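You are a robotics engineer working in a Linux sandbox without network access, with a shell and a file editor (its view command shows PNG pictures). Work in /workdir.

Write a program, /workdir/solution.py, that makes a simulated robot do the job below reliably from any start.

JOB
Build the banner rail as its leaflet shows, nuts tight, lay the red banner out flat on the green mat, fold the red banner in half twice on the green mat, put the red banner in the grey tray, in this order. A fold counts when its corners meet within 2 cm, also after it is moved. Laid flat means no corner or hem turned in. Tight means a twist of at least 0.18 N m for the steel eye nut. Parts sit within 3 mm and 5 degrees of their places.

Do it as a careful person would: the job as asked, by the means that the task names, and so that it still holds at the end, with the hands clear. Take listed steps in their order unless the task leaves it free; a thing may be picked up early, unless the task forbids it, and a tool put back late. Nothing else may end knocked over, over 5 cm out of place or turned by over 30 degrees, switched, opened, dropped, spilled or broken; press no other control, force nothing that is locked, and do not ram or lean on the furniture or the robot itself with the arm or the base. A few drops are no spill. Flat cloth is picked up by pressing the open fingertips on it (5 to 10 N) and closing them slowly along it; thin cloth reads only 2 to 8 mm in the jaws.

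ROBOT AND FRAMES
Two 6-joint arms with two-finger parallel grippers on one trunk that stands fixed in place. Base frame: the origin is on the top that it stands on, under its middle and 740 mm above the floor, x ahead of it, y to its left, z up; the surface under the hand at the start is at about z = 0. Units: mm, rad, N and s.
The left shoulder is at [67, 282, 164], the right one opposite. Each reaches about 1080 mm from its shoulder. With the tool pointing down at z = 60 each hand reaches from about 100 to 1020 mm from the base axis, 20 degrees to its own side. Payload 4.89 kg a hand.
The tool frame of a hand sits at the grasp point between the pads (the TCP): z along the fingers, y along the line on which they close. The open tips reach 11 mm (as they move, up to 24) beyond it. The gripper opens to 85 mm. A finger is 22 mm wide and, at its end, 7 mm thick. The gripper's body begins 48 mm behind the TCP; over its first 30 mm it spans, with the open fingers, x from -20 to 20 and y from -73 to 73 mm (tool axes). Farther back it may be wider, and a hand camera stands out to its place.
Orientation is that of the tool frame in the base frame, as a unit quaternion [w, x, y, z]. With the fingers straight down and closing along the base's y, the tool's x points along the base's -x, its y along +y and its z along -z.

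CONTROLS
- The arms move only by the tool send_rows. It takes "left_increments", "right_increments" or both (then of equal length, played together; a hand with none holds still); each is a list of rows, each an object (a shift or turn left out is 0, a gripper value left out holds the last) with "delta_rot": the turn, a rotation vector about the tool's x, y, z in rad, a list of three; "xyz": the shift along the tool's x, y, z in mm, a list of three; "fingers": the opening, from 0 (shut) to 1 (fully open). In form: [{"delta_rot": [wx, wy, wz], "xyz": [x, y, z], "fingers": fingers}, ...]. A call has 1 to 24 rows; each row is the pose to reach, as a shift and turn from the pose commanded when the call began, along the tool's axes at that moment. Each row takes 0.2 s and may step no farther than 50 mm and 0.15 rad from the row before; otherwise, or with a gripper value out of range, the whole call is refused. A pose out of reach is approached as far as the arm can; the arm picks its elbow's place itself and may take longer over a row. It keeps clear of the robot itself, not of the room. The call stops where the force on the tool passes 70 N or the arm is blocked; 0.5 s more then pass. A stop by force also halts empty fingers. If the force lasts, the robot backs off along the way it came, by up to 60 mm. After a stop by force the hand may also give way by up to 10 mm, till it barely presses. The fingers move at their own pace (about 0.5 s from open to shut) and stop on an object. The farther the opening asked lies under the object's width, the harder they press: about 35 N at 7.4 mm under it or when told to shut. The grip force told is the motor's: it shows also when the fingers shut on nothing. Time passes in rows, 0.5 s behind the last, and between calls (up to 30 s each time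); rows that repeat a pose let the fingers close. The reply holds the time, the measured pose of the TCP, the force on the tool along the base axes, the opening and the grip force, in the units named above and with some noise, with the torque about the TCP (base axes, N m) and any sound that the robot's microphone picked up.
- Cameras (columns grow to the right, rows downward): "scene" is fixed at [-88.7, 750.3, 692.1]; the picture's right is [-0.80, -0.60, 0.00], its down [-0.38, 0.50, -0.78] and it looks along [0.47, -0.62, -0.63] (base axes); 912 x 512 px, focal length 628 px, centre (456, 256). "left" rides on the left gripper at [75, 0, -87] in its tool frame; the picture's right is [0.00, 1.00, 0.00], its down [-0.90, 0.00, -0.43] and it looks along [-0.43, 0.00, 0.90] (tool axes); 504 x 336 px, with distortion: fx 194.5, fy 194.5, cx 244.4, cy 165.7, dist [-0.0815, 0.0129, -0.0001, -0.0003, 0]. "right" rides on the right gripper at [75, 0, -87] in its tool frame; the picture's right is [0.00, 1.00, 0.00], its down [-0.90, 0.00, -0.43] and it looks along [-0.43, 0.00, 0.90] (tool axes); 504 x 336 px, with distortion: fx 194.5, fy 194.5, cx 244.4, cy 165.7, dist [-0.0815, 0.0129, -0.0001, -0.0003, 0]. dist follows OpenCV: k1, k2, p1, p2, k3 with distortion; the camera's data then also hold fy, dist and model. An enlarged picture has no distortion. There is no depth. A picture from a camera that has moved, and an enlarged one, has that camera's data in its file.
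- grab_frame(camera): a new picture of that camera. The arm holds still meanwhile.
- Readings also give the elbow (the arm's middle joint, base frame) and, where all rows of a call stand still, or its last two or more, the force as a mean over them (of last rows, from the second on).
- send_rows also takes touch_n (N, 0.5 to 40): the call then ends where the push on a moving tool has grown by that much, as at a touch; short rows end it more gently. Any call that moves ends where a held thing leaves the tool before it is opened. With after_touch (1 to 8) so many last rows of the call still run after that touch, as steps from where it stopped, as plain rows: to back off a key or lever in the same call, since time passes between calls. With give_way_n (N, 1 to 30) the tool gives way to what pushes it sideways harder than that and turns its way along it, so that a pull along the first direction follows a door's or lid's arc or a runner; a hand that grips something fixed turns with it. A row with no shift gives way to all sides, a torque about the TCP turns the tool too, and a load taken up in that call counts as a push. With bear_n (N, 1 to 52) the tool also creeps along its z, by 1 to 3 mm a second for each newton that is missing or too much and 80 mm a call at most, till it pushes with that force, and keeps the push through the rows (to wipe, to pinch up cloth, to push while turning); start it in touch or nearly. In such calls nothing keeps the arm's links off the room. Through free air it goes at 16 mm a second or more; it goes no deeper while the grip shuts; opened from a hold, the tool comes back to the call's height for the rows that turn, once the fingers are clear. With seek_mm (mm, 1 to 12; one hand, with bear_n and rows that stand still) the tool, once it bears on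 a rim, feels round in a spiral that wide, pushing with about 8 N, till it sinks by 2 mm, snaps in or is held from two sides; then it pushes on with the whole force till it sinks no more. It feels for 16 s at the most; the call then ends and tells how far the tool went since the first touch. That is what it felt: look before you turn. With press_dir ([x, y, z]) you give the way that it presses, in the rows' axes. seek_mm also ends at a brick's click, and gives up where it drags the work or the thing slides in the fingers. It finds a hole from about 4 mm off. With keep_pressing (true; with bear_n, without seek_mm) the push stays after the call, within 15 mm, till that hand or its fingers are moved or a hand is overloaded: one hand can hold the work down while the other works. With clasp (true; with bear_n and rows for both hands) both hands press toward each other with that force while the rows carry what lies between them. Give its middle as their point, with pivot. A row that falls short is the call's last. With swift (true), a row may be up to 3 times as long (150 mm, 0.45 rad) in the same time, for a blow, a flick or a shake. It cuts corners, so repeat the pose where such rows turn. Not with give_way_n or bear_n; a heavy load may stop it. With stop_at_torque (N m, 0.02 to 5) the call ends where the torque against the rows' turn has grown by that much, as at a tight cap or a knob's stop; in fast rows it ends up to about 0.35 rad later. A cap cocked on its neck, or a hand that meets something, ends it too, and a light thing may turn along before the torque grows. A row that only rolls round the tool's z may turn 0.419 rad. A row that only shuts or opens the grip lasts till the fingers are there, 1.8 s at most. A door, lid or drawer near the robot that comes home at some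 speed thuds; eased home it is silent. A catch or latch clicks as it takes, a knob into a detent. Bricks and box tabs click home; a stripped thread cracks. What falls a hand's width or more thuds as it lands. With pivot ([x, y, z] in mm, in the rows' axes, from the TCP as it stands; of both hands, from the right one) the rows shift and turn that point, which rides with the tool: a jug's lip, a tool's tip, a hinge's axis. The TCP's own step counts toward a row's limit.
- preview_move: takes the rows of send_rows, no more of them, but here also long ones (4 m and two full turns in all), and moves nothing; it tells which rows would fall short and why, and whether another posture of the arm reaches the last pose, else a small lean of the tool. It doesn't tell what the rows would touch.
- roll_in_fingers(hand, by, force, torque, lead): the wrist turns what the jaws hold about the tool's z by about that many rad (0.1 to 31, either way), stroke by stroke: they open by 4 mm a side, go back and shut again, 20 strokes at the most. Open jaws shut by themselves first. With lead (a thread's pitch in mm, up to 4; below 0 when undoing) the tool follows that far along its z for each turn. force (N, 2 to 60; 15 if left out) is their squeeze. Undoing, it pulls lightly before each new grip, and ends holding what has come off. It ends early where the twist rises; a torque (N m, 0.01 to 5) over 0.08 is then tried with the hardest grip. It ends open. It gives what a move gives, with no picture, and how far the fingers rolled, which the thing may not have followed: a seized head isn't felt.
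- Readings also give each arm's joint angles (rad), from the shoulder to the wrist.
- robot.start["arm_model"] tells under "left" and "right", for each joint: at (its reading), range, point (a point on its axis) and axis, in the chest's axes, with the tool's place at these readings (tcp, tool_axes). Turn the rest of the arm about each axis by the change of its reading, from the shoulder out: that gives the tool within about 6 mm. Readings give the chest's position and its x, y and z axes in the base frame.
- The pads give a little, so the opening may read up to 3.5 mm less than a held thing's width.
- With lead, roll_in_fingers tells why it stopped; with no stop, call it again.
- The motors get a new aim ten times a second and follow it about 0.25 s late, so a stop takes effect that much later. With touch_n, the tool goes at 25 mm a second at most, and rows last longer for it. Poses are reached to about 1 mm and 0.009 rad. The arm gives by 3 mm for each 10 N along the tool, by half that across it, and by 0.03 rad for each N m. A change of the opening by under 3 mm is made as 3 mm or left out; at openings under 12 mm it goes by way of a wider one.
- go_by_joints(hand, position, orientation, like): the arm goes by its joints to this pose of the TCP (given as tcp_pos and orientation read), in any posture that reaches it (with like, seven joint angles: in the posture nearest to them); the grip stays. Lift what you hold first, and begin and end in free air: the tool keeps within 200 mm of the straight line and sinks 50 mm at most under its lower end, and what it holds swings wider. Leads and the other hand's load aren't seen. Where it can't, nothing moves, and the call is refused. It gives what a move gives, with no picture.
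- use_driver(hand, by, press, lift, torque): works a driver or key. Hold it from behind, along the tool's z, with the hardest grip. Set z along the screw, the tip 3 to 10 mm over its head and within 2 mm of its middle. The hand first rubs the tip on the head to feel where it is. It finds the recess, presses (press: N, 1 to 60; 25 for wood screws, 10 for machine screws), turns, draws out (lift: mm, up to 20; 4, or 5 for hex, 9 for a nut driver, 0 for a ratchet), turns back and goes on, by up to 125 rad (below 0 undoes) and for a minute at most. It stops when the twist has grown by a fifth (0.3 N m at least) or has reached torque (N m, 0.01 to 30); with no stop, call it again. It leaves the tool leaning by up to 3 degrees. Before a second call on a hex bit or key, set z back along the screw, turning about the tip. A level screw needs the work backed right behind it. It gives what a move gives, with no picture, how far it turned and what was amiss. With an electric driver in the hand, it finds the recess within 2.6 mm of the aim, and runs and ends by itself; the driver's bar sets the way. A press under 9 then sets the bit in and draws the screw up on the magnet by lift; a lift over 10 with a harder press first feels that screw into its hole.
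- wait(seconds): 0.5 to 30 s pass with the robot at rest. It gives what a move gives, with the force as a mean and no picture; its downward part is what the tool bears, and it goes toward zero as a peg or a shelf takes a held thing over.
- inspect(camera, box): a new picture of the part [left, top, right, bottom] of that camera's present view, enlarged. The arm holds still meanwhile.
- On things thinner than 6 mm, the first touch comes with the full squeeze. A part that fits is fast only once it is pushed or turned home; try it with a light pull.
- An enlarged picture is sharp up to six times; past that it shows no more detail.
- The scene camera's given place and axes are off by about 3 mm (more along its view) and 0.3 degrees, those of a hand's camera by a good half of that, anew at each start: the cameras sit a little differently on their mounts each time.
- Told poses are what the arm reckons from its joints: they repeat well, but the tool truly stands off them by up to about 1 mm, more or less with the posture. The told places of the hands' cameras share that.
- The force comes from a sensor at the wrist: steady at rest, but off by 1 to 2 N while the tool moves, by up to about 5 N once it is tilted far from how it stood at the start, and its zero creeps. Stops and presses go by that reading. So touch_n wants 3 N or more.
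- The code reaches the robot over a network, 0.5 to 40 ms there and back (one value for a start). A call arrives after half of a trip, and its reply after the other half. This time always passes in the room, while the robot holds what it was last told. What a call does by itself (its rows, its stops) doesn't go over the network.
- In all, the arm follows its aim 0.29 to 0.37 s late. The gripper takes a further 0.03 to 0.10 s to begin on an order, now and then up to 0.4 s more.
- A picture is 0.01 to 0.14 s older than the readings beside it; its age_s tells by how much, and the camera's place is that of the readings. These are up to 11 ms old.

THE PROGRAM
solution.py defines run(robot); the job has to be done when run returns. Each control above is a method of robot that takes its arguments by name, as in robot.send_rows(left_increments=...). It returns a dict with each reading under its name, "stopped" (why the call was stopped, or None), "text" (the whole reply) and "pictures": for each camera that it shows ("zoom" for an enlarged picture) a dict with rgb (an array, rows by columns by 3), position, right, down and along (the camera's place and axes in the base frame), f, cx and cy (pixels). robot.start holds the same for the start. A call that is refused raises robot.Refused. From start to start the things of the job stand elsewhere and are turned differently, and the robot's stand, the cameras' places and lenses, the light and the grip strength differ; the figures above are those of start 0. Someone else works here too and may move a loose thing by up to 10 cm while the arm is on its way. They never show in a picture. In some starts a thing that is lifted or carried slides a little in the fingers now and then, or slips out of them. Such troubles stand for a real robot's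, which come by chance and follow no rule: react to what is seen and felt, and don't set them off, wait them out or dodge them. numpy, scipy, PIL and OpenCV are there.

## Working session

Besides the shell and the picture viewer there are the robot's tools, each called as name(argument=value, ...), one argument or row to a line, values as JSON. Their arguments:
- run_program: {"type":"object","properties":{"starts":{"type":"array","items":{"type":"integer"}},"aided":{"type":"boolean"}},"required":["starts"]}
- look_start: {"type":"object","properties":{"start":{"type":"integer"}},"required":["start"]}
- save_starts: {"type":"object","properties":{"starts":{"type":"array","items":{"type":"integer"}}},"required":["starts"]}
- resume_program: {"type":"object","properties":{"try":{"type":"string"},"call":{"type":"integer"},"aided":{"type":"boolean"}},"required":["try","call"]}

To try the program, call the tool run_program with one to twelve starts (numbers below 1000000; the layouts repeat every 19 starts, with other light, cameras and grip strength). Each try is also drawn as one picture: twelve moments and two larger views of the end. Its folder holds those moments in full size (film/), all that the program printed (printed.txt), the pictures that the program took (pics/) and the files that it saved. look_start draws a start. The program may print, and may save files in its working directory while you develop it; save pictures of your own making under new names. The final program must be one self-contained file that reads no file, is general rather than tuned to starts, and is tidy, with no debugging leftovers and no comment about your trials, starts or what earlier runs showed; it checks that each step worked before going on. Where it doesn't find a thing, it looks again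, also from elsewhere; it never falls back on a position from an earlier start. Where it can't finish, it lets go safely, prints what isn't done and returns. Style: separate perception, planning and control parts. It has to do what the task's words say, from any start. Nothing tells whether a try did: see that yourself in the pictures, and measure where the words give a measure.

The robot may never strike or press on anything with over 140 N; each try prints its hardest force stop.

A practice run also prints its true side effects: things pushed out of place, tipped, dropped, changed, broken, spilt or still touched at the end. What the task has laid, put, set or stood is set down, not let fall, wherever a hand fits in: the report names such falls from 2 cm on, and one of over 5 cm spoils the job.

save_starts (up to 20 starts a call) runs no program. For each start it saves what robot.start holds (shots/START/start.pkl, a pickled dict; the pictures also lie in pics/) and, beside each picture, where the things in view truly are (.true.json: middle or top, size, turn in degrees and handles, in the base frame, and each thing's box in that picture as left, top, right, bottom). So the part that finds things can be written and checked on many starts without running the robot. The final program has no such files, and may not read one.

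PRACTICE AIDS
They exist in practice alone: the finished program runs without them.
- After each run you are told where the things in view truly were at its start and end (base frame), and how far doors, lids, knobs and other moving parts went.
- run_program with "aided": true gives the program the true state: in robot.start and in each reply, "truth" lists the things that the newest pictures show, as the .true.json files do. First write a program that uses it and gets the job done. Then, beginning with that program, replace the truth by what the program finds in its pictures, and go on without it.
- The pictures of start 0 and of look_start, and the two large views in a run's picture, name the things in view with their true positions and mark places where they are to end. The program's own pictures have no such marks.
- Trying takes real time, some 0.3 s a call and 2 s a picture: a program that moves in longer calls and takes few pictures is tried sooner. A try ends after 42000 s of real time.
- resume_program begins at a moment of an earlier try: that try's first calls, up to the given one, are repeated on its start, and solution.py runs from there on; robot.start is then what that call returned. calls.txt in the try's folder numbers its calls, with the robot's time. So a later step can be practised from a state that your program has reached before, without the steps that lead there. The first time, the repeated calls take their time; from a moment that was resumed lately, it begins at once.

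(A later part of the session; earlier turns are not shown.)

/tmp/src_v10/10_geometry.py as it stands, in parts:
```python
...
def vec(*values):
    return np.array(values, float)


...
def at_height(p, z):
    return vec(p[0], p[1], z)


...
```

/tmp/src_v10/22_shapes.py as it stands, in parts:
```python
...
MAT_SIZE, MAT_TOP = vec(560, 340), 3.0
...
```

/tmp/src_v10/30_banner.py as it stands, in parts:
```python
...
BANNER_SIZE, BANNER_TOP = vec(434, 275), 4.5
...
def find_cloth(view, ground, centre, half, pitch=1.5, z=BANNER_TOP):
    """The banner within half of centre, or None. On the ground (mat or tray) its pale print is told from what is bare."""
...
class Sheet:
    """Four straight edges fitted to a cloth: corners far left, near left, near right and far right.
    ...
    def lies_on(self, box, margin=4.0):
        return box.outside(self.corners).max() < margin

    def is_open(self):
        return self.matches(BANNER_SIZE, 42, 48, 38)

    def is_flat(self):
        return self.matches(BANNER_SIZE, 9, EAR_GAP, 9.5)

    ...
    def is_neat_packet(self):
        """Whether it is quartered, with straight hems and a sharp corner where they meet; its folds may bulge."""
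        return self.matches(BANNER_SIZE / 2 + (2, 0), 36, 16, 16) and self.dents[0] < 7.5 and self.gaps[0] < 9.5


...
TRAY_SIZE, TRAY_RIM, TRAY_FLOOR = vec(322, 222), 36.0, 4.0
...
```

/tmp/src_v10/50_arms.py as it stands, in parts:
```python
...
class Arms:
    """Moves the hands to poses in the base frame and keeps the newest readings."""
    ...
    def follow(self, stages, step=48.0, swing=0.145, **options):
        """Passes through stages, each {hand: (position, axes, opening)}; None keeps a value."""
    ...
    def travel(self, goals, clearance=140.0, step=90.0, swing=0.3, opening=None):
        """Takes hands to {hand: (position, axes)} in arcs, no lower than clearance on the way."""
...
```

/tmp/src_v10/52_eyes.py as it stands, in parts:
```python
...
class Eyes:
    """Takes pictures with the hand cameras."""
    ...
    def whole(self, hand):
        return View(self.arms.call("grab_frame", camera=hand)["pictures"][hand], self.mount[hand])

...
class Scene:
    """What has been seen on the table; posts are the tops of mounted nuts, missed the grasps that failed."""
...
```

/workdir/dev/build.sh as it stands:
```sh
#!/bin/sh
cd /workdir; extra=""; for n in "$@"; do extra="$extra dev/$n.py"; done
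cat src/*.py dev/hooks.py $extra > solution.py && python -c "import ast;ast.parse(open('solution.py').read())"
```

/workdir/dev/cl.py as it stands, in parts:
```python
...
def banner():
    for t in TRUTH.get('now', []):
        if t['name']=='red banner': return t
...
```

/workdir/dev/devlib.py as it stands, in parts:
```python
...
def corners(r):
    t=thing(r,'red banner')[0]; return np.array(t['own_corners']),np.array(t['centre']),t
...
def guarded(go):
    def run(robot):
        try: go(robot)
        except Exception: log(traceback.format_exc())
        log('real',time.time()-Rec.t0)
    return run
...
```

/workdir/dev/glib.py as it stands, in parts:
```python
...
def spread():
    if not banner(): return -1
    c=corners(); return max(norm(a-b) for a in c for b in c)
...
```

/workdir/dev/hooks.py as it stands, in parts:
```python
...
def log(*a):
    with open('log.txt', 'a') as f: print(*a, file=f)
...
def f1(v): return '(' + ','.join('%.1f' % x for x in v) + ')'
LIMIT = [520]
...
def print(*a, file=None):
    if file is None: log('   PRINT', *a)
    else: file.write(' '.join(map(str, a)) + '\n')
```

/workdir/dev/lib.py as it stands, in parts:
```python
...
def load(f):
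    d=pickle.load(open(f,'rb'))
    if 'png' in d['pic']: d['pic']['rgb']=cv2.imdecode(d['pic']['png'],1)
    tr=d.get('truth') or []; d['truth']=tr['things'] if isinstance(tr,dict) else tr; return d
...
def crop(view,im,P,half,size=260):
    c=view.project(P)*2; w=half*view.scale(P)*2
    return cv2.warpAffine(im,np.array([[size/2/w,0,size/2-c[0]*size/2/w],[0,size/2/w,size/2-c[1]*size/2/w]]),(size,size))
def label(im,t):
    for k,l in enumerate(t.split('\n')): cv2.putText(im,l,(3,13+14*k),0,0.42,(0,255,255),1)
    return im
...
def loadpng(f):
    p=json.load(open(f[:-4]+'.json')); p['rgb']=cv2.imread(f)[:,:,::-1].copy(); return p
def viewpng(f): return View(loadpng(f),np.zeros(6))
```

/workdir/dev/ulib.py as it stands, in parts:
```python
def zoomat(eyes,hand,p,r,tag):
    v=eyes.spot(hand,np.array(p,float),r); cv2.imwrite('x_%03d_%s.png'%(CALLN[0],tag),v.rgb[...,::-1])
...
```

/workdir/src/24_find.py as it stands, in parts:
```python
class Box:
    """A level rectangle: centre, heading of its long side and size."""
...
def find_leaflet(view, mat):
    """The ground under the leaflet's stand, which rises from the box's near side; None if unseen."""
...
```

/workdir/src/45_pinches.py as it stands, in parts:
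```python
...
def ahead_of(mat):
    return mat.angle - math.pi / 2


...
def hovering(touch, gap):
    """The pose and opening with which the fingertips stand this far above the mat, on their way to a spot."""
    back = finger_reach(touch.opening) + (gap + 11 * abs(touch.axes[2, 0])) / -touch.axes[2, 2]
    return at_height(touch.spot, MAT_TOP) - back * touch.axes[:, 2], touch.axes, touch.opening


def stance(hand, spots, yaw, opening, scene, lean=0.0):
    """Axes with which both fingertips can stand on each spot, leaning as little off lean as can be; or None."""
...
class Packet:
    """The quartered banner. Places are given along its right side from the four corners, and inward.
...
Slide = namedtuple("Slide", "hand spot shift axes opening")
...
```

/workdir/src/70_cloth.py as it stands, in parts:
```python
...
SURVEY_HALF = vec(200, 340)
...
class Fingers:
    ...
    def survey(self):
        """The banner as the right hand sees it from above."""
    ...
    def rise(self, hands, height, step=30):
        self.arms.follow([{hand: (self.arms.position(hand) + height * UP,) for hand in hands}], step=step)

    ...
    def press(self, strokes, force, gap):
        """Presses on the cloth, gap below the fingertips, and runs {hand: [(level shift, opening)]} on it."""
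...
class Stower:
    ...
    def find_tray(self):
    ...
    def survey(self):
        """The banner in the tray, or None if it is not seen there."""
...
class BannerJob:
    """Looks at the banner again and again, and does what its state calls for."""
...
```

```bash
cd /workdir && cat > dev/s1.py <<'EOF'
def rel(tag):
    c=corners(); log('   R',tag,'S%.0f'%spread(),'c0',f1(c[0]),'3-0',f1(c[3]-c[0]),'2-1',f1(c[2]-c[1]),'0-1',f1(c[0]-c[1]),'top',banner()['top_z'])
def stroke(job,spot,shift,force,opening,yaw,n=3):
    f=job.fingers; axes=stance('right',[spot,spot+shift],yaw,opening,job.scene)
    s=Slide('right',spot,shift,axes,opening)
    f.arms.travel({'right':hovering(s,40)[:2]},60,opening=opening)
    f.arms.follow([{'right':hovering(s,12)}],step=30)
    f.press({'right':[(shift*k/n,None) for k in range(1,n+1)]+[(shift,None)]},force,8.0); rel('down %s F%.0f'%(f1(shift),force))
    f.rise(['right'],30); rel('  up')
def go(robot):
    arms=Arms(robot); eyes=Eyes(arms); scene=Scene(); scene.mat=mat=Box(vec(371,-99.4),math.radians(89.6),MAT_SIZE)
    view=eyes.whole('right'); scene.leaflet=arms.leaflet=find_leaflet(view,mat); job=BannerJob(arms,eyes,scene)
    sheet=Sheet(job.fingers.survey(),mat); P=Packet(sheet); rel('start')
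    for along,inward,da,di,F,w in TESTS:
        c=corners()[0][:2]
        stroke(job,c+along*P.along+inward*P.inward,da*P.along+di*P.inward,F,w,ahead_of(mat))
        zoomat(eyes,'right',at_height(c,6),50,'s')
TESTS=[(28,34,-7,7,5,24),(28,34,7,-7,5,24),(28,34,-10,0,3,24),(28,34,10,0,3,24),(28,34,0,10,3,24),(28,34,0,-10,3,24),(50,60,-7,7,4,24)]
LIMIT[0]=5000
run=guarded(go)
EOF
dev/build.sh f2 ulib s1
```

```text
(no output)
```

resume_program(
  try="runs/074_start343",
  call=85,
  aided=true,
)

```text
start 343: the program ran to its end; ended at 179 s after 40 calls; force stops 0; side effects: none; picture: runs/075_start343/film.png
truly, at the start (base frame, mm): black clamp strip middle [274.0, 326.0, 5.0], turned 2.0 degrees; white nylon spacer middle [481.0, 351.0, 5.0], turned 51.0 degrees; white nylon spacer middle [385.0, 391.0, 5.0], turned -67.0 degrees; steel eye nut middle [201.0, 441.0, 8.0], turned -91.0 degrees; steel eye nut middle [267.0, 393.0, 8.0], turned -107.0 degrees; red banner middle [366.0, -69.0, 24.0], its own corners [[283.0, -182.0, 4.0], [388.0, -138.0, 4.0], [530.0, -93.0, 4.0], [363.0, -4.0, 37.0]], 23% lying open; green mat top [372.0, -100.0, 3.0], turned -90.0 degrees; grey tray top [387.0, -535.0, 4.0], turned -96.0 degrees; banner rail leaflet middle [648.0, 215.0, 133.0], turned -91.0 degrees; banner rail middle [372.0, 235.0, 29.0], turned 0.0 degrees
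truly, at the end (base frame, mm): black clamp strip middle [274.0, 326.0, 5.0], turned 2.0 degrees; white nylon spacer middle [481.0, 351.0, 5.0], turned 51.0 degrees; white nylon spacer middle [385.0, 391.0, 5.0], turned -67.0 degrees; steel eye nut middle [201.0, 441.0, 8.0], turned -91.0 degrees; steel eye nut middle [267.0, 393.0, 8.0], turned -107.0 degrees; red banner middle [310.0, -57.0, 7.0], its own corners [[251.0, -166.0, 10.0], [248.0, -161.0, 4.0], [245.0, -161.0, 6.0], [242.0, -154.0, 10.0]], 27% lying open; green mat top [372.0, -100.0, 3.0], turned -90.0 degrees; grey tray top [387.0, -535.0, 4.0], turned -96.0 degrees; banner rail middle [372.0, 235.0, 29.0], turned 0.0 degrees; banner rail leaflet middle [648.0, 215.0, 133.0], turned -91.0 degrees; grey tray middle [387.0, -535.0, 18.0], turned -96.0 degrees
```

```bash
cd /workdir && R=$(ls -d runs/* | tail -1); echo $R; grep -E "^   R|Error|real|File" $R/log.txt | cut -c1-170
```

```text
runs/075_start343
   R start S16 c0 (250.0,-168.0,11.0) 3-0 (-9.0,13.0,-1.0) 2-1 (-4.0,-1.0,2.0) 0-1 (2.0,-6.0,7.0) top 23.0
   R down (-7.2,6.8) F5 S15 c0 (243.0,-161.0,9.0) 3-0 (-9.0,12.0,0.0) 2-1 (-4.0,0.0,1.0) 0-1 (2.0,-5.0,5.0) top 23.0
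   R   up S15 c0 (242.0,-162.0,10.0) 3-0 (-8.0,13.0,0.0) 2-1 (-4.0,0.0,2.0) 0-1 (2.0,-6.0,6.0) top 23.0
   R down (7.2,-6.8) F5 S17 c0 (249.0,-169.0,9.0) 3-0 (-9.0,14.0,-1.0) 2-1 (-4.0,-1.0,1.0) 0-1 (2.0,-7.0,5.0) top 23.0
   R   up S15 c0 (249.0,-169.0,10.0) 3-0 (-8.0,13.0,0.0) 2-1 (-4.0,0.0,2.0) 0-1 (2.0,-6.0,6.0) top 23.0
   R down (-10.0,-0.2) F3 S15 c0 (247.0,-169.0,9.0) 3-0 (-8.0,13.0,-1.0) 2-1 (-4.0,0.0,1.0) 0-1 (1.0,-6.0,5.0) top 23.0
   R   up S15 c0 (248.0,-169.0,11.0) 3-0 (-8.0,13.0,-1.0) 2-1 (-4.0,0.0,2.0) 0-1 (2.0,-6.0,7.0) top 23.0
   R down (10.0,0.2) F3 S15 c0 (258.0,-169.0,9.0) 3-0 (-9.0,12.0,1.0) 2-1 (-4.0,-1.0,1.0) 0-1 (2.0,-6.0,5.0) top 23.0
   R   up S15 c0 (258.0,-170.0,10.0) 3-0 (-9.0,12.0,0.0) 2-1 (-3.0,-1.0,2.0) 0-1 (3.0,-6.0,6.0) top 23.0
   R down (-0.2,10.0) F3 S15 c0 (258.0,-161.0,9.0) 3-0 (-9.0,12.0,0.0) 2-1 (-3.0,0.0,1.0) 0-1 (3.0,-5.0,5.0) top 22.0
   R   up S16 c0 (258.0,-164.0,11.0) 3-0 (-9.0,13.0,-1.0) 2-1 (-4.0,-1.0,2.0) 0-1 (3.0,-6.0,7.0) top 22.0
   R down (0.2,-10.0) F3 S16 c0 (259.0,-174.0,9.0) 3-0 (-10.0,12.0,0.0) 2-1 (-4.0,0.0,1.0) 0-1 (3.0,-6.0,5.0) top 23.0
   R   up S15 c0 (259.0,-173.0,11.0) 3-0 (-9.0,12.0,0.0) 2-1 (-4.0,0.0,2.0) 0-1 (3.0,-5.0,7.0) top 23.0
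   R down (-7.2,6.8) F4 S15 c0 (251.0,-166.0,11.0) 3-0 (-9.0,12.0,0.0) 2-1 (-4.0,0.0,2.0) 0-1 (2.0,-5.0,7.0) top 22.0
   R   up S15 c0 (251.0,-166.0,10.0) 3-0 (-9.0,12.0,0.0) 2-1 (-3.0,0.0,2.0) 0-1 (3.0,-5.0,6.0) top 22.0
real 445.42262387275696
```

```bash
cd /workdir; cat > dev/fe.py <<'EOF'
import re,glob,sys,numpy as np
def C(l): return np.array([[float(x) for x in m.split(',')] for m in re.findall(r'\(([-\d.,]+)\)',l)[:4]])
for run in sys.argv[1:]:
  for f in sorted(glob.glob('/workdir/runs/%s_start*/log.txt'%run)):
    L=open(f).read().split('\n'); var=[l[5:] for l in L if '= VAR' in l]
    for i,l in enumerate(L):
        if l.strip()=='= FLAT':
            flat=C([x for x in L[:i] if 'C survey' in x][-1]); m=flat[:,:2].mean(0); idx=[int(np.argmax((flat[:,:2]-m)@d)) for d in ((1,1),(-1,1),(-1,-1),(1,-1))]
            laid=[x for x in L[i:] if 'C laid' in x]
            if not laid: continue
            c=C(laid[0])[idx]; F=flat[idx]
            nxt=[x.strip()[2:22] for x in L[i:] if 'FOLD2' in x or 'PRINT' in x][:1]
            print(f.split('/')[-2],var,'idx',idx,'3-0',(c[3]-c[0]).astype(int),'2-1',(c[2]-c[1]).astype(int),'z',F[:,2].astype(int),'mid',m.astype(int),nxt)
EOF
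python dev/fe.py 074 064
```

```text
074_start342 ['VAR0'] idx [0, 1, 2, 3] 3-0 [-5  0  8] 2-1 [-2  0  4] z [ 4  4  7 11] mid [391 -47] ['FOLD2']
074_start343 ['VAR1'] idx [0, 1, 2, 3] 3-0 [-4 -1  1] 2-1 [-4  0  1] z [4 4 4 4] mid [385 -46] ['FOLD2']
074_start344 ['VAR2'] idx [0, 1, 2, 3] 3-0 [-3  1  2] 2-1 [-4 -2  3] z [4 4 7 4] mid [381 -56] ['FOLD2']
074_start345 ['VAR0'] idx [0, 1, 2, 3] 3-0 [-25 -27   0] 2-1 [-22   4   4] z [4 4 9 4] mid [ 341 -102] ['INT trying again: th']
074_start346 ['VAR1'] idx [0, 1, 2, 3] 3-0 [-4 -1  1] 2-1 [-1 -2  3] z [4 4 6 4] mid [ 334 -116] ['FOLD2']
074_start347 ['VAR2'] idx [1, 0, 3, 2] 3-0 [0 1 2] 2-1 [9 3 0] z [7 4 4 4] mid [399 -54] ['FOLD2']
074_start348 ['VAR0'] idx [0, 1, 2, 3] 3-0 [-2  0  2] 2-1 [-6 -1  2] z [4 4 4 4] mid [390   1] ['FOLD2']
074_start349 ['VAR1'] idx [2, 3, 0, 1] 3-0 [-8 -5  0] 2-1 [-5  2  1] z [7 7 4 4] mid [387 -44] ['FOLD2']
074_start350 ['VAR2'] idx [0, 1, 2, 3] 3-0 [-6 -1  3] 2-1 [-3  2  1] z [4 4 4 6] mid [344 -90] ['FOLD2']
074_start351 ['VAR0'] idx [0, 1, 2, 3] 3-0 [ 1 -4  1] 2-1 [-1 -2  3] z [6 6 6 4] mid [389 -49] ['FOLD2']
074_start352 ['VAR1'] idx [1, 0, 3, 2] 3-0 [10 -3  0] 2-1 [ 7 -2  1] z [7 4 4 4] mid [390 -69] ['INT trying again: th']
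074_start353 ['VAR2'] idx [0, 1, 2, 3] 3-0 [-10  -1  15] 2-1 [-9 -1  3] z [ 6  5  9 17] mid [383 -60] ['FOLD2']
064_start330 [] idx [1, 0, 3, 2] 3-0 [-4 -1  6] 2-1 [0 1 3] z [4 4 6 6] mid [390 -55] ['FOLD2']
064_start331 [] idx [0, 1, 2, 3] 3-0 [-6  5 12] 2-1 [-1  0  5] z [ 4  4  6 14] mid [ 333 -103] ['FOLD2']
064_start332 [] idx [0, 1, 2, 3] 3-0 [-1  0  2] 2-1 [-2 -3  2] z [ 4 11  4  4] mid [378 -57] ['FOLD2']
064_start333 [] idx [2, 3, 0, 1] 3-0 [-1 -2  1] 2-1 [-2 -4  2] z [4 4 4 4] mid [386 -56] ['FOLD2']
064_start334 [] idx [0, 1, 2, 3] 3-0 [-7  4  9] 2-1 [-2 -2  4] z [ 4  4  8 11] mid [385 -41] ['FOLD2']
064_start335 [] idx [0, 1, 2, 3] 3-0 [-1  1  2] 2-1 [ 0 -2  2] z [4 6 4 4] mid [ 373 -100] ['FOLD2']
064_start336 [] idx [0, 1, 2, 3] 3-0 [-4  0  1] 2-1 [-5 -1  2] z [ 4 11  4  4] mid [ 339 -101] ['FOLD2']
064_start337 [] idx [0, 1, 2, 3] 3-0 [-3 -2  1] 2-1 [-2 -3  2] z [4 5 4 4] mid [317 -96] ['FOLD2']
064_start338 [] idx [0, 1, 2, 3] 3-0 [-6 -1  2] 2-1 [-3 -2  2] z [4 5 4 4] mid [391 -42] ['FOLD2']
064_start339 [] idx [0, 1, 2, 3] 3-0 [-1  0  4] 2-1 [ 2 -2  1] z [4 7 4 7] mid [396 -48] ['FOLD2']
064_start340 [] idx [0, 1, 2, 3] 3-0 [0 1 2] 2-1 [-16 -24   3] z [4 4 7 4] mid [389 -45] ['FOLD2']
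064_start341 [] idx [2, 3, 0, 1] 3-0 [-2 -3  1] 2-1 [-3 -6  5] z [ 4 10  8  4] mid [376 -56] ['FOLD2']
```

```bash
cd /workdir && python dev/fe.py 055 056 057 058 059 060 061 062 063 2>/dev/null | sed 's/_start/_/' | awk '{print}' | grep -E "idx \[(1, 0|3, 2)" | cut -c1-130; echo; python dev/fe.py 055 056 057 058 059 060 061 062 063 2>/dev/null | grep -vE "idx \[(1, 0|3, 2)" | sed 's/_start/_/' | cut -c1-90 | tail -50
```

```text
055_232 [] idx [3, 2, 1, 0] 3-0 [ 16 -21   0] 2-1 [ 2  2 13] z [20  7 16  4] mid [ 330 -110] ['FOLD2']
055_233 [] idx [3, 2, 1, 0] 3-0 [-5  0  4] 2-1 [0 1 8] z [ 5  4 10  7] mid [389 -51] ['FOLD2']
058_311 [] idx [1, 0, 3, 2] 3-0 [-2 -2  1] 2-1 [0 0 2] z [4 4 4 4] mid [381 -58] ['FOLD2']

055_228 [] idx [0, 1, 2, 3] 3-0 [-2 -2  1] 2-1 [-1 -4  2] z [4 4 4 4] mid [385 -51] ['FOLD
055_229 [] idx [0, 1, 2, 3] 3-0 [-6 -1  1] 2-1 [-4 -1  2] z [4 4 4 4] mid [383 -39] ['FOLD
055_231 [] idx [0, 1, 2, 3] 3-0 [-2 -2  0] 2-1 [-2 -1  2] z [14  4  4  4] mid [335 -92] ['
055_240 [] idx [0, 1, 2, 3] 3-0 [-5  0  2] 2-1 [-1 -3  2] z [4 4 4 4] mid [388 -97] ['FOLD
055_241 [] idx [0, 1, 2, 3] 3-0 [-2 -3  1] 2-1 [-1 -1  2] z [4 7 4 4] mid [336 -87] ['FOLD
055_243 [] idx [0, 1, 2, 3] 3-0 [-7  1  7] 2-1 [-4 -1  3] z [ 4  4  6 11] mid [386 -41] ['
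055_245 [] idx [0, 1, 2, 3] 3-0 [-4  0  4] 2-1 [-5  0  2] z [5 4 4 6] mid [394 -54] ['FOLD
056_248 ['VAR0'] idx [0, 1, 2, 3] 3-0 [-8 -1  3] 2-1 [-4 -2  2] z [4 4 4 6] mid [387 -43] 
056_250 ['VAR0'] idx [0, 1, 2, 3] 3-0 [ 2 -2  1] 2-1 [ 0 -4  2] z [5 4 4 4] mid [332 -96] 
056_267 ['VAR1'] idx [0, 1, 2, 3] 3-0 [-3  0  7] 2-1 [-4  0  5] z [ 4  4  4 10] mid [387 -
056_278 ['VAR0'] idx [0, 1, 2, 3] 3-0 [ 3 -3  2] 2-1 [ 0 -6  2] z [4 4 4 4] mid [ 387 -110
056_279 ['VAR1'] idx [0, 1, 2, 3] 3-0 [-7 -3  1] 2-1 [-8 -2  2] z [4 5 5 4] mid [ 338 -101
056_281 ['VAR1'] idx [0, 1, 2, 3] 3-0 [-5 -1  1] 2-1 [-4 -4  3] z [4 4 7 4] mid [390 -51] 
058_300 [] idx [0, 1, 2, 3] 3-0 [-1  2  3] 2-1 [-2 -5  2] z [4 6 4 7] mid [393 -55] ['FOLD
058_301 [] idx [0, 1, 2, 3] 3-0 [-2  1  6] 2-1 [-3 -3  2] z [4 4 4 8] mid [381 -55] ['FOLD
058_302 [] idx [0, 1, 2, 3] 3-0 [0 1 2] 2-1 [-3 -4  2] z [4 4 4 4] mid [394 -50] ['FOLD2']
058_303 [] idx [0, 1, 2, 3] 3-0 [-6  5 11] 2-1 [-3 -2  2] z [ 4  4  6 13] mid [392 -52] ['
058_304 [] idx [0, 1, 2, 3] 3-0 [-2  1  2] 2-1 [ 2 -3  4] z [4 4 4 4] mid [390 -52] ['FOLD
058_305 [] idx [0, 1, 2, 3] 3-0 [-7  1  2] 2-1 [-5 -2  2] z [4 4 4 4] mid [387 -43] ['FOLD
058_306 [] idx [0, 1, 2, 3] 3-0 [-3  1  2] 2-1 [-3 -3  3] z [4 4 4 6] mid [374 -41] ['FOLD
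058_308 [] idx [0, 1, 2, 3] 3-0 [-1  0  2] 2-1 [-3 -3  3] z [6 4 9 4] mid [335 -95] ['FOLD
058_310 [] idx [0, 1, 2, 3] 3-0 [-3 -1  2] 2-1 [-1 -4  2] z [13  4  4  4] mid [389  -6] ['
```

```bash
cd /workdir; cat > dev/rp.py <<'EOF'
"""rp.py RUNDIR MX MY [from to]: replay surveys of a non-dev run"""
exec(open('/workdir/dev/lib.py').read())
R=sys.argv[1]; mat=Box(vec(float(sys.argv[2]),float(sys.argv[3])),math.pi/2,MAT_SIZE); lo,hi=int(sys.argv[4]),int(sys.argv[5]); ims=[]
T={int(l.split()[0]):l.split()[1] for l in open(R+'/calls.txt') if l.split()[0].isdigit()}
for f in sorted(glob.glob(R+'/pics/*_zoom.png'),key=lambda f:int(os.path.basename(f).split('_')[0])):
    n=int(os.path.basename(f).split('_')[0]); p=loadpng(f); pos=np.array(p['position'])
    if not(lo<=n<=hi) or abs(pos[2]-457)>6 or abs(pos[1]-mat.xy[1])>20: continue
    v=viewpng(f); c=find_cloth(v,mat,mat.xy,SURVEY_HALF)
    if not c: continue
    s=Sheet(c,mat); print(n,T.get(n),'a%.2f'%(c.area/BANNER_SIZE.prod()),'F' if s.front else 'B','open' if s.is_open() else '','FLAT' if s.is_flat() else '','on' if s.lies_on(mat,8) else 'OFF','sides',s.sides.round().astype(int),'gaps',np.round(s.gaps).astype(int),'dents',np.round(s.dents).astype(int))
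    ims.append(label(cv2.resize(v.rgb[:,:,::-1],None,fx=0.5,fy=0.5,interpolation=cv2.INTER_AREA),str(n)))
sheet(ims,7)
EOF
python dev/rp.py runs/065_start1009 372 -100 0 2000 2>&1 | head -70; python -c "print(1009%19, 1010%19)"
```

```text
263 442.7 a0.20 B   OFF sides [ 17 387 200 389] gaps [166   2   4 183] dents [57 61 30 37]
292 484.3 a0.39 B   OFF sides [385 182 215 178] gaps [0 2 2 9] dents [ 37  69  78 114]
309 508.0 a0.39 B   OFF sides [278 143 313 203] gaps [ 2 52  5  7] dents [ 35 103  70 112]
343 562.5 a0.32 F   OFF sides [190 307 164 216] gaps [9 4 3 9] dents [97 55 31 38]
376 618.8 a0.52 F   on sides [493 255 182 222] gaps [ 2  3  2 20] dents [74 16 73 28]
404 663.1 a0.72 B   OFF sides [326 258 524 276] gaps [ 3  4  4 42] dents [43 84 10 28]
417 692.8 a0.94 B open  on sides [424 260 402 281] gaps [1 0 0 5] dents [21  7 15  9]
429 722.3 a0.94 B open  on sides [422 260 406 281] gaps [1 0 1 5] dents [20  8 16  9]
436 731.3 a0.99 B open  on sides [425 271 436 275] gaps [1 1 1 5] dents [5 3 5 5]
464 774.2 a0.26 B   on sides [217 139 222 140] gaps [2 2 9 1] dents [2 2 4 4]
500 835.2 a0.31 B   on sides [280 140 221 161] gaps [14  1 29  6] dents [ 6 68 47 31]
514 859.4 a0.31 B   on sides [274 136 225 162] gaps [13  1 29  6] dents [ 6 69 47 31]
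527 885.6 a0.31 B   on sides [273 137 227 161] gaps [12  1 30 26] dents [ 6 70 48 29]
540 905.9 a0.21 B   OFF sides [161 183 166 152] gaps [12 43  3  1] dents [10 29 30 41]
552 920.4 a0.17 B   OFF sides [195 146 126 145] gaps [16 18  8  3] dents [16 16 48 20]
565 942.5 a0.29 B   OFF sides [274 160 256 150] gaps [ 6  2 12  0] dents [57  8 48 25]
596 992.0 a0.63 B   on sides [505 288 243 200] gaps [17  1  2 14] dents [ 94  41 109  53]
609 1017.1 a0.63 B   on sides [506 289 241 203] gaps [17  1  2 15] dents [ 93  43 109  52]
637 1063.4 a0.57 F   on sides [329 186 406 310] gaps [ 2  3 10 70] dents [ 41 151 114  36]
651 1081.8 a0.88 F   on sides [397 247 412 267] gaps [ 6  9  2 11] dents [19 66 18  4]
687 1131.2 a0.95 F open  on sides [427 275 408 261] gaps [10 14  1 12] dents [ 9  6 17  2]
698 1150.2 a0.95 F open  on sides [427 275 409 261] gaps [10 14  1  4] dents [10  6 18  3]
705 1159.0 a1.00 F open  on sides [428 274 435 273] gaps [ 4 13  3  4] dents [4 4 7 3]
716 1170.9 a1.00 F open FLAT OFF sides [427 273 436 273] gaps [5 4 3 3] dents [8 5 4 4]
724 1192.2 a0.99 F open  OFF sides [429 267 434 277] gaps [7 4 3 2] dents [7 5 4 3]
731 1206.5 a0.98 F open  OFF sides [431 264 431 277] gaps [4 3 3 5] dents [ 8  9 10  3]
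738 1218.9 a0.98 F open  OFF sides [434 264 432 275] gaps [3 3 4 4] dents [ 4 11 13  3]
751 1255.0 a0.97 F open  on sides [430 279 415 260] gaps [7 3 1 5] dents [13  5 15  3]
762 1270.0 a0.97 F open  on sides [430 280 418 260] gaps [7 2 2 5] dents [12  5 15  2]
770 1289.3 a1.00 F open FLAT on sides [431 275 432 271] gaps [5 2 2 4] dents [5 3 7 3]
796 1336.8 a0.26 F   on sides [223 140 217 139] gaps [2 2 4 3] dents [9 3 6 2]
833 1400.8 a0.26 F   OFF sides [249 179 213 108] gaps [5 1 2 0] dents [13 20 46 77]
846 1426.4 a0.25 F   OFF sides [210 146 241 134] gaps [ 4 14 15  1] dents [22  4 10 10]
881 1482.9 a0.90 F   on sides [417 272 377 269] gaps [ 5 14  3  7] dents [ 8  5 12 11]
894 1506.8 a0.88 F   on sides [376 266 417 265] gaps [4 4 7 8] dents [64  6 15 16]
930 1554.8 a0.94 F open  on sides [433 281 399 253] gaps [ 4 12  1 14] dents [12  6 24  9]
941 1567.3 a0.95 F open  on sides [434 279 406 254] gaps [ 3 12  2 14] dents [11  6 23  4]
948 1578.9 a1.00 F open  on sides [427 275 439 275] gaps [ 3 14  5 14] dents [4 5 4 3]
960 1600.0 a0.99 F open  OFF sides [431 271 436 269] gaps [ 1 13  3  5] dents [13  6  5  3]
967 1608.4 a1.00 F open  on sides [433 275 430 272] gaps [ 2 12  1  9] dents [5 4 7 3]
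974 1616.6 a1.01 F open  on sides [435 274 436 275] gaps [ 2 12  3  4] dents [5 4 5 3]
985 1632.7 a0.98 F   OFF sides [428 283 440 258] gaps [ 2  4  5 28] dents [41  4  2 38]
995 1644.9 a0.99 F open  OFF sides [434 274 431 270] gaps [2 3 1 9] dents [28  5  9 22]
1005 1657.8 a1.00 F open FLAT OFF sides [434 271 431 276] gaps [2 2 1 6] dents [7 3 9 3]
1019 1676.3 a0.97 F open  on sides [435 287 411 260] gaps [ 3 15  1  5] dents [17  6 16  4]
1030 1694.5 a0.98 F open  on sides [434 283 413 260] gaps [ 3 14  1  3] dents [14  5 17  4]
1037 1706.2 a0.99 F open  on sides [433 275 430 271] gaps [ 3 14  1  3] dents [5 5 8 4]
1048 1718.7 a0.97 F open  OFF sides [425 280 439 256] gaps [ 1  4  4 22] dents [30  6  2 29]
1058 1733.9 a0.97 F open  OFF sides [428 281 428 259] gaps [ 3  2  3 26] dents [13  5  9 28]
1068 1745.3 a0.97 F open  OFF sides [428 280 429 261] gaps [ 3  2  2 28] dents [15  5 10 31]
1079 1758.9 a0.97 F open  OFF sides [428 280 428 260] gaps [ 3  2  1 28] dents [16  5 11 30]
1095 1779.0 a0.97 F open  on sides [435 284 408 256] gaps [ 3 13  1  4] dents [15  5 21  5]
1106 None a0.97 F open  on sides [434 289 409 257] gaps [ 3 14  1  4] dents [18  5 20  3]
1113 None a1.01 F open  on sides [434 274 437 274] gaps [ 1 13  2  3] dents [5 4 6 3]
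1124 None a0.96 F   OFF sides [414 284 445 249] gaps [ 1  4  3 15] dents [32  5  3 58]
1134 None a0.96 F open  OFF sides [430 282 432 253] gaps [ 2  3  2 28] dents [16  6  8 36]
1145 None a0.97 F open  OFF sides [430 282 430 251] gaps [ 3  2  2 28] dents [16  6 13 30]
1155 None a0.98 F open  OFF sides [434 280 424 259] gaps [ 2  2  1 21] dents [31  5 18 37]
2 3
```

View /workdir/view/a.png

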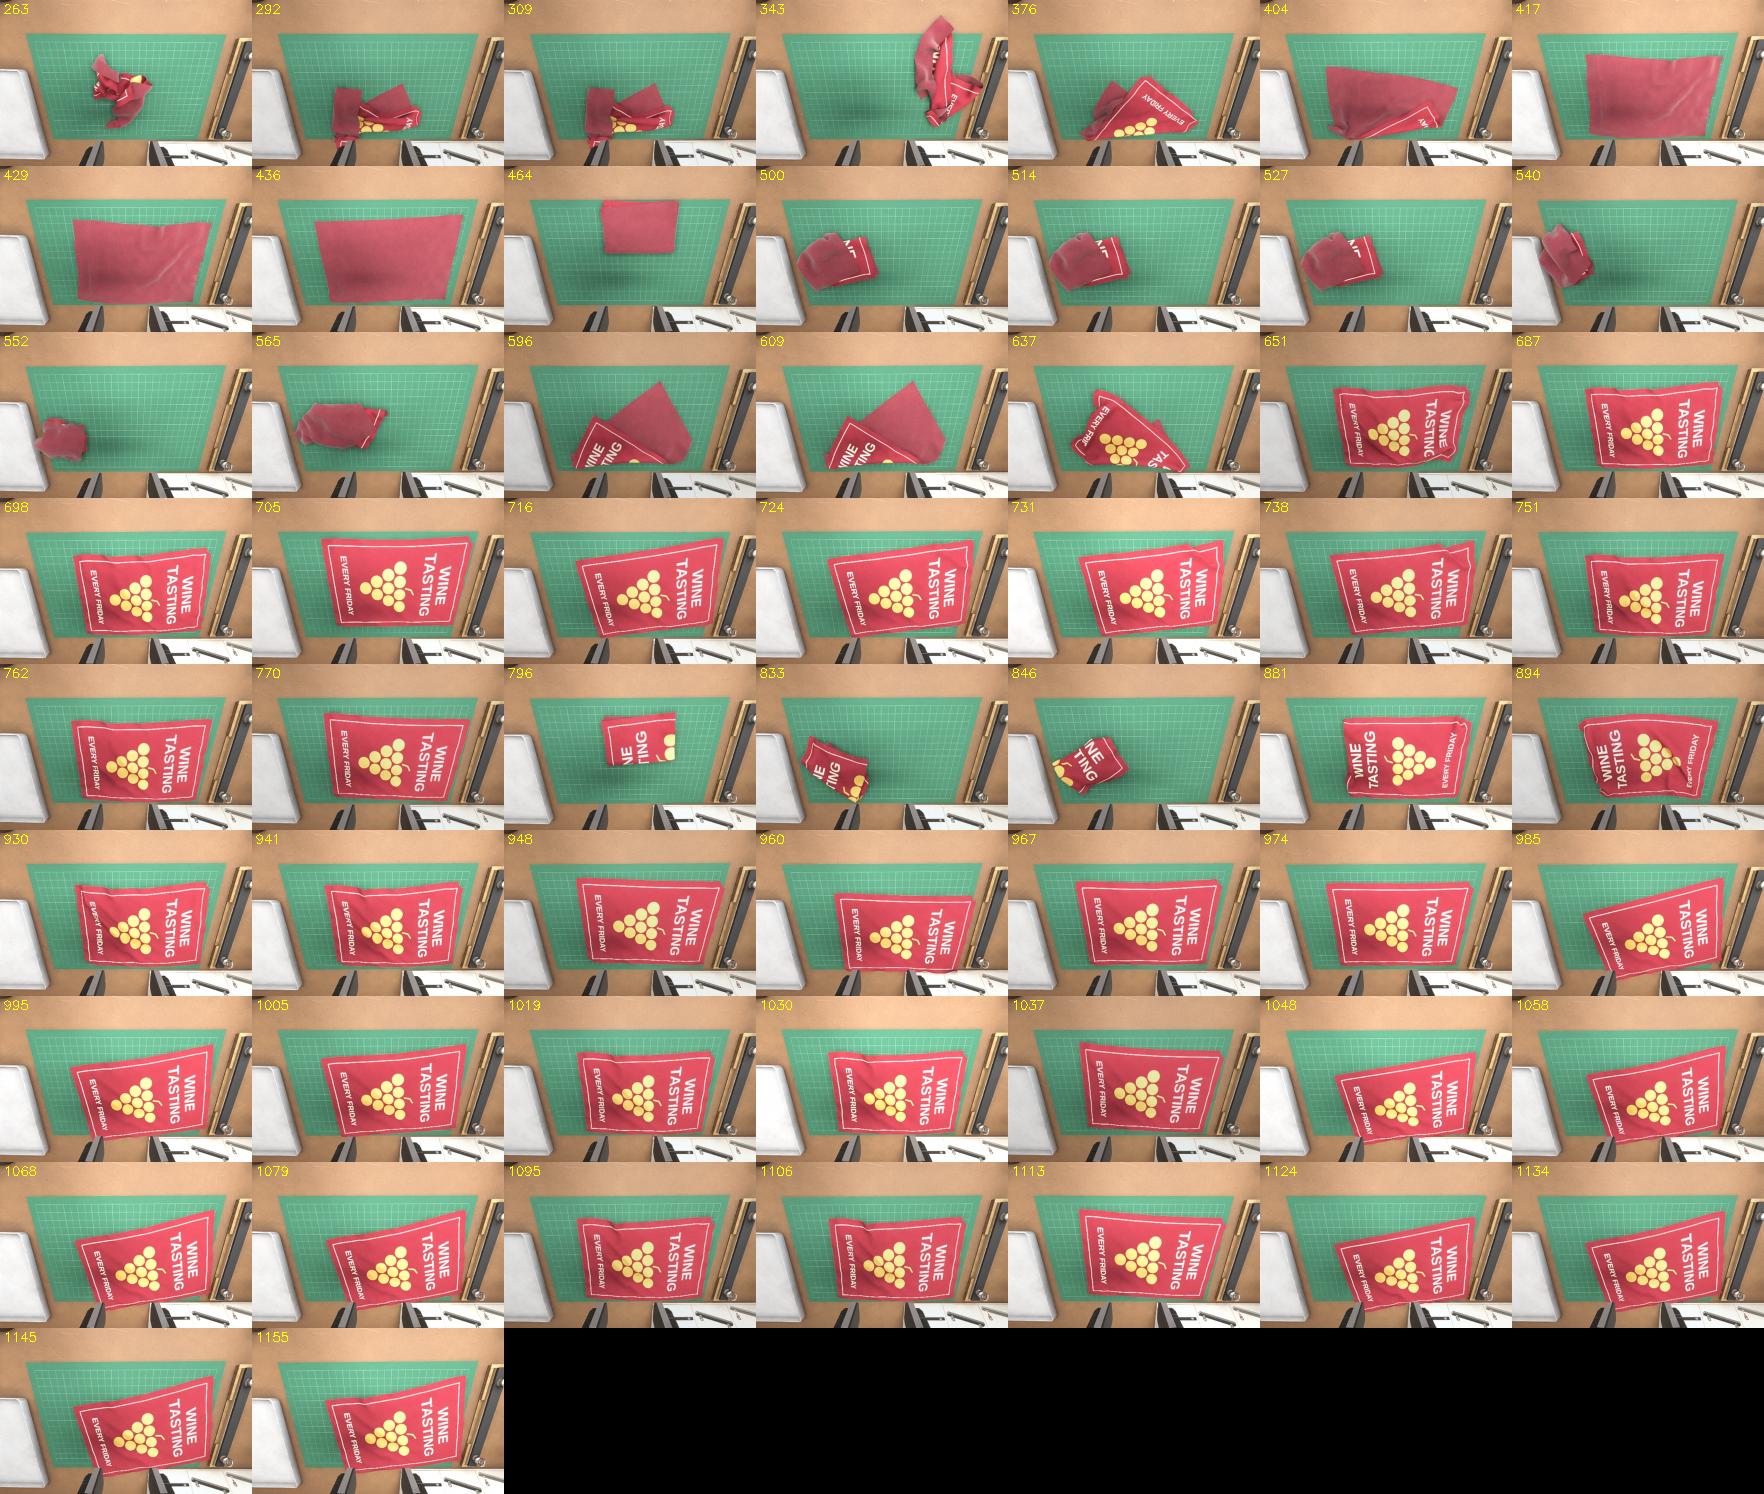

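```bash
cd /workdir && cat > dev/tq.py <<'EOF'
exec(open('/workdir/dev/lib.py').read())
ims=[]
for R in sorted(glob.glob('/workdir/runs/065_start*')):
  for f in sorted(glob.glob(R+'/pics/*_zoom.png'),key=lambda f:int(os.path.basename(f).split('_')[0])):
    n=int(os.path.basename(f).split('_')[0]); p=json.load(open(f[:-4]+'.json')); pos=np.array(p['position'])
    if abs(pos[2]-387)>5 or pos[1]>-400: continue
    v=viewpng(f); guess=Box(pos[:2]+(25,0),0,TRAY_SIZE); tray=find_tray(v,guess,60) or guess
    c=find_cloth(v,Box(tray.xy,tray.angle,TRAY_SIZE-24),tray.xy,200,z=TRAY_FLOOR+5)
    if not c: continue
    s=Sheet(c,tray); print(R[-4:],n,'cut' if c.cut_off else '','NEAT' if s.is_neat_packet() else 'no','on' if s.lies_on(tray,0) else 'OFF','sides',s.sides.round().astype(int),'gaps',np.round(s.gaps,1),'dents',np.round(s.dents,1),'skew %.0f'%s.skew)
    im=cv2.resize(v.rgb[:,:,::-1],None,fx=2,fy=2,interpolation=cv2.INTER_CUBIC)
    ims.append(label(crop(v,im,at_height(c.centre,8),150,330),'%s %d %s'%(R[-4:],n,s.is_neat_packet())))
sheet(ims,5)
EOF
python dev/tq.py
```

```text
1000 453  NEAT on sides [212 127 229 141] gaps [0.7 5.3 3.5 1.7] dents [2.8 3.  5.9 1.4] skew 2
1002 855  NEAT on sides [216 132 219 137] gaps [1.4 3.7 2.7 8.5] dents [1.5 3.4 5.9 1.1] skew 13
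1003 346  NEAT on sides [218 132 224 141] gaps [2.1 3.6 3.8 3.2] dents [3.3 1.2 2.6 1. ] skew 0
1004 399  NEAT on sides [220 135 223 138] gaps [7.4 2.6 3.9 1.9] dents [2.7 2.4 8.7 1.9] skew 6
1005 356  NEAT on sides [213 129 225 141] gaps [0.7 4.8 3.8 3.4] dents [2.4 1.4 3.3 0.9] skew 7
1006 499  NEAT on sides [214 128 221 137] gaps [0.7 2.6 0.8 2.7] dents [3.9 3.2 4.4 1.5] skew 7
1007 917  no on sides [218 131 225 140] gaps [2.2 6.5 2.5 1.4] dents [ 2.8  0.7 19.3  2. ] skew 0
1007 1023  NEAT on sides [217 132 226 140] gaps [1.1 6.2 3.6 2.6] dents [1.9 1.7 3.4 0.9] skew 7
1008 485  no on sides [216 135 220 134] gaps [6.2 3.3 2.8 1.7] dents [ 4.   2.5 16.9  2.1] skew 3
1008 686  no on sides [213 126 224 138] gaps [0.1 4.1 3.9 1.8] dents [ 1.5  1.5 18.8  1.7] skew 1
1008 976  NEAT on sides [216 128 220 137] gaps [7.  0.8 3.6 0.7] dents [ 3.8  3.9 15.7  1.5] skew 8
1009 483  no on sides [223 132 222 134] gaps [13.4  5.1  2.   1.2] dents [5.1 2.4 3.9 1.4] skew 6
1009 815  NEAT on sides [209 134 226 136] gaps [4.6 5.1 3.3 2.4] dents [3.1 0.5 5.6 3.4] skew 8
1010 525  NEAT on sides [217 131 227 142] gaps [1.2 4.6 3.9 4.1] dents [2.7 4.2 4.3 1.4] skew 1
1011 508  NEAT on sides [218 135 220 135] gaps [3.8 2.6 3.3 3.3] dents [2.  2.2 4.5 1.2] skew 6
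```

View /workdir/view/a.png

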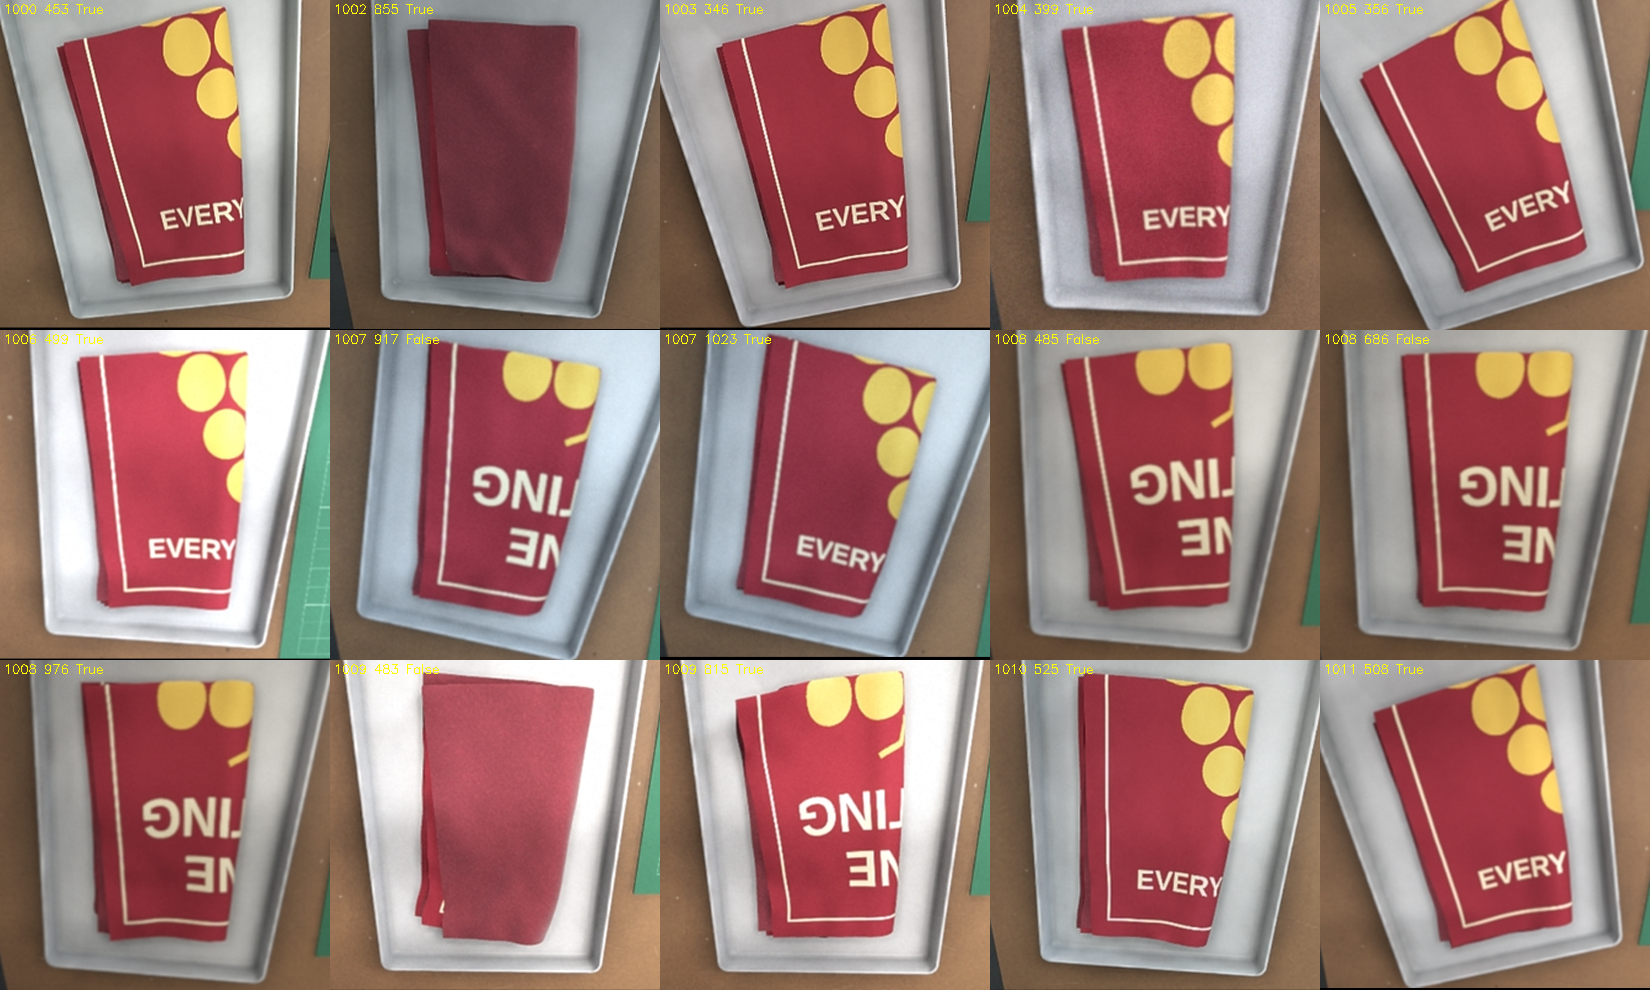

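```bash
cd /workdir && grep -n "def warmth" -A8 src/20_vision.py; grep -n "class Plan" -A62 src/20_vision.py; grep -n "class Box" -A32 src/10_geometry.py
```

```text
16:def warmth(rgb):
17-    logs = np.log(rgb.astype(np.float32) + 4)
18-    return logs[..., 0] - logs[..., 2]
19-
20-
21-def lightness(rgb):
22-    return np.log(rgb.astype(np.float32).mean(-1) + 4)
23-
24-
92:class Plan:
93-    """A picture laid out on a level plane; columns run along angle, rows across it."""
94-
95-    def __init__(self, view, centre, half, z, pitch, angle=0.0):
96-        self.view, self.z, self.pitch = view, z, pitch
97-        self.basis = np.array([direction(angle), across(direction(angle))])
98-        count = np.round(np.ones(2) * half / pitch).astype(int)
99-        self.origin = np.asarray(centre[:2], float) - (count * pitch) @ self.basis
100-        self.xy = self.point(np.stack(np.meshgrid(*(np.arange(2 * n + 1) for n in count)), -1))
101-        pixels = view.project(np.dstack([self.xy, np.full(self.xy.shape[:2], z)])).astype(np.float32)
102-        shrink = pitch * view.scale(at_height(centre, z))
103-        source = cv2.GaussianBlur(view.rgb, (0, 0), 0.4 * shrink) if shrink > 1.5 else view.rgb
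104-        self.rgb = cv2.remap(source, pixels[..., 0], pixels[..., 1], cv2.INTER_LINEAR,
105-                             borderMode=cv2.BORDER_REPLICATE)
106-        self.seen = view.shows(pixels)
107-
108-    def colours(self):
109-        """Hue, greyness (0 on the table, 1 on grey things) and lightness over that of the table."""
110-        rgb = cv2.GaussianBlur(self.rgb, (0, 0), 0.7)
111-        hues, warm, light = hue(rgb), warmth(rgb), lightness(rgb)
112-        table = self.seen & (np.abs(hues) < 0.2) & (np.abs(warm - TABLE_WARMTH) < 0.2)
113-        if table.sum() < 200:
114-            return hues, (TABLE_WARMTH - warm) / WARMTH_SPAN, light - np.median(light)
115-        return (hues - np.median(hues[table]), (np.median(warm[table]) - warm) / WARMTH_SPAN,
116-                light - np.median(light[table]))
117-
118-    def point(self, pixels):
119-        return self.origin + (np.asarray(pixels, float) * self.pitch) @ self.basis
120-
121-    def pixel(self, points):
122-        return (np.asarray(points, float)[..., :2] - self.origin) @ self.basis.T / self.pitch
123-
124-    def cast(self, points):
125-        """The pixels at which points above or below the plane appear."""
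126-        rays = np.asarray(points, float) - self.view.eye
127-        ground = self.view.eye + rays * (self.z - self.view.eye[2]) / rays[..., 2:]
128-        return np.round(self.pixel(ground)).astype(np.int32)
129-
130-
131-def arc(centre, u, v, angles):
132-    """Points and tangents of a circle spanned by the radii u and v."""
133-    c, s = np.cos(angles)[:, None], np.sin(angles)[:, None]
134-    return np.hstack([centre + c * u + s * v, (c * v - s * u) / norm(u)])
135-
136-
137-def line(a, b, gap=1.0):
138-    shares = np.linspace(0.05, 0.95, max(2, int(norm(b - a) / gap)))[:, None]
139-    return np.hstack([a + shares * (b - a), np.tile(unit(b - a), (len(shares), 1))])
140-
141-
142-def circle(centre, axis, radius, gap=1.0):
143-    u = unit(np.cross(axis, vec(0.3, 0.9, 0.1))) * radius
144-    return arc(centre, u, np.cross(axis, u), np.linspace(0, 2 * math.pi, int(6.3 * radius / gap), endpoint=False))
145-
146-
147-def cylinder(eye, foot, top, radius, bore=0.0, gap=1.0):
148-    """The visible edges of a cylinder, as points with tangents."""
149-    near, far = (top, foot) if (eye - top) @ (top - foot) > (eye - foot) @ (foot - top) else (foot, top)
150-    axis = unit(near - far)
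151-    side = unit(np.cross(axis, eye - near)) * radius
152-    front = np.cross(side, axis)
153-    half = np.linspace(-1.5, 1.5, int(3 * radius / gap))
154-    slant = norm(np.cross(axis, unit(eye - near)))
```

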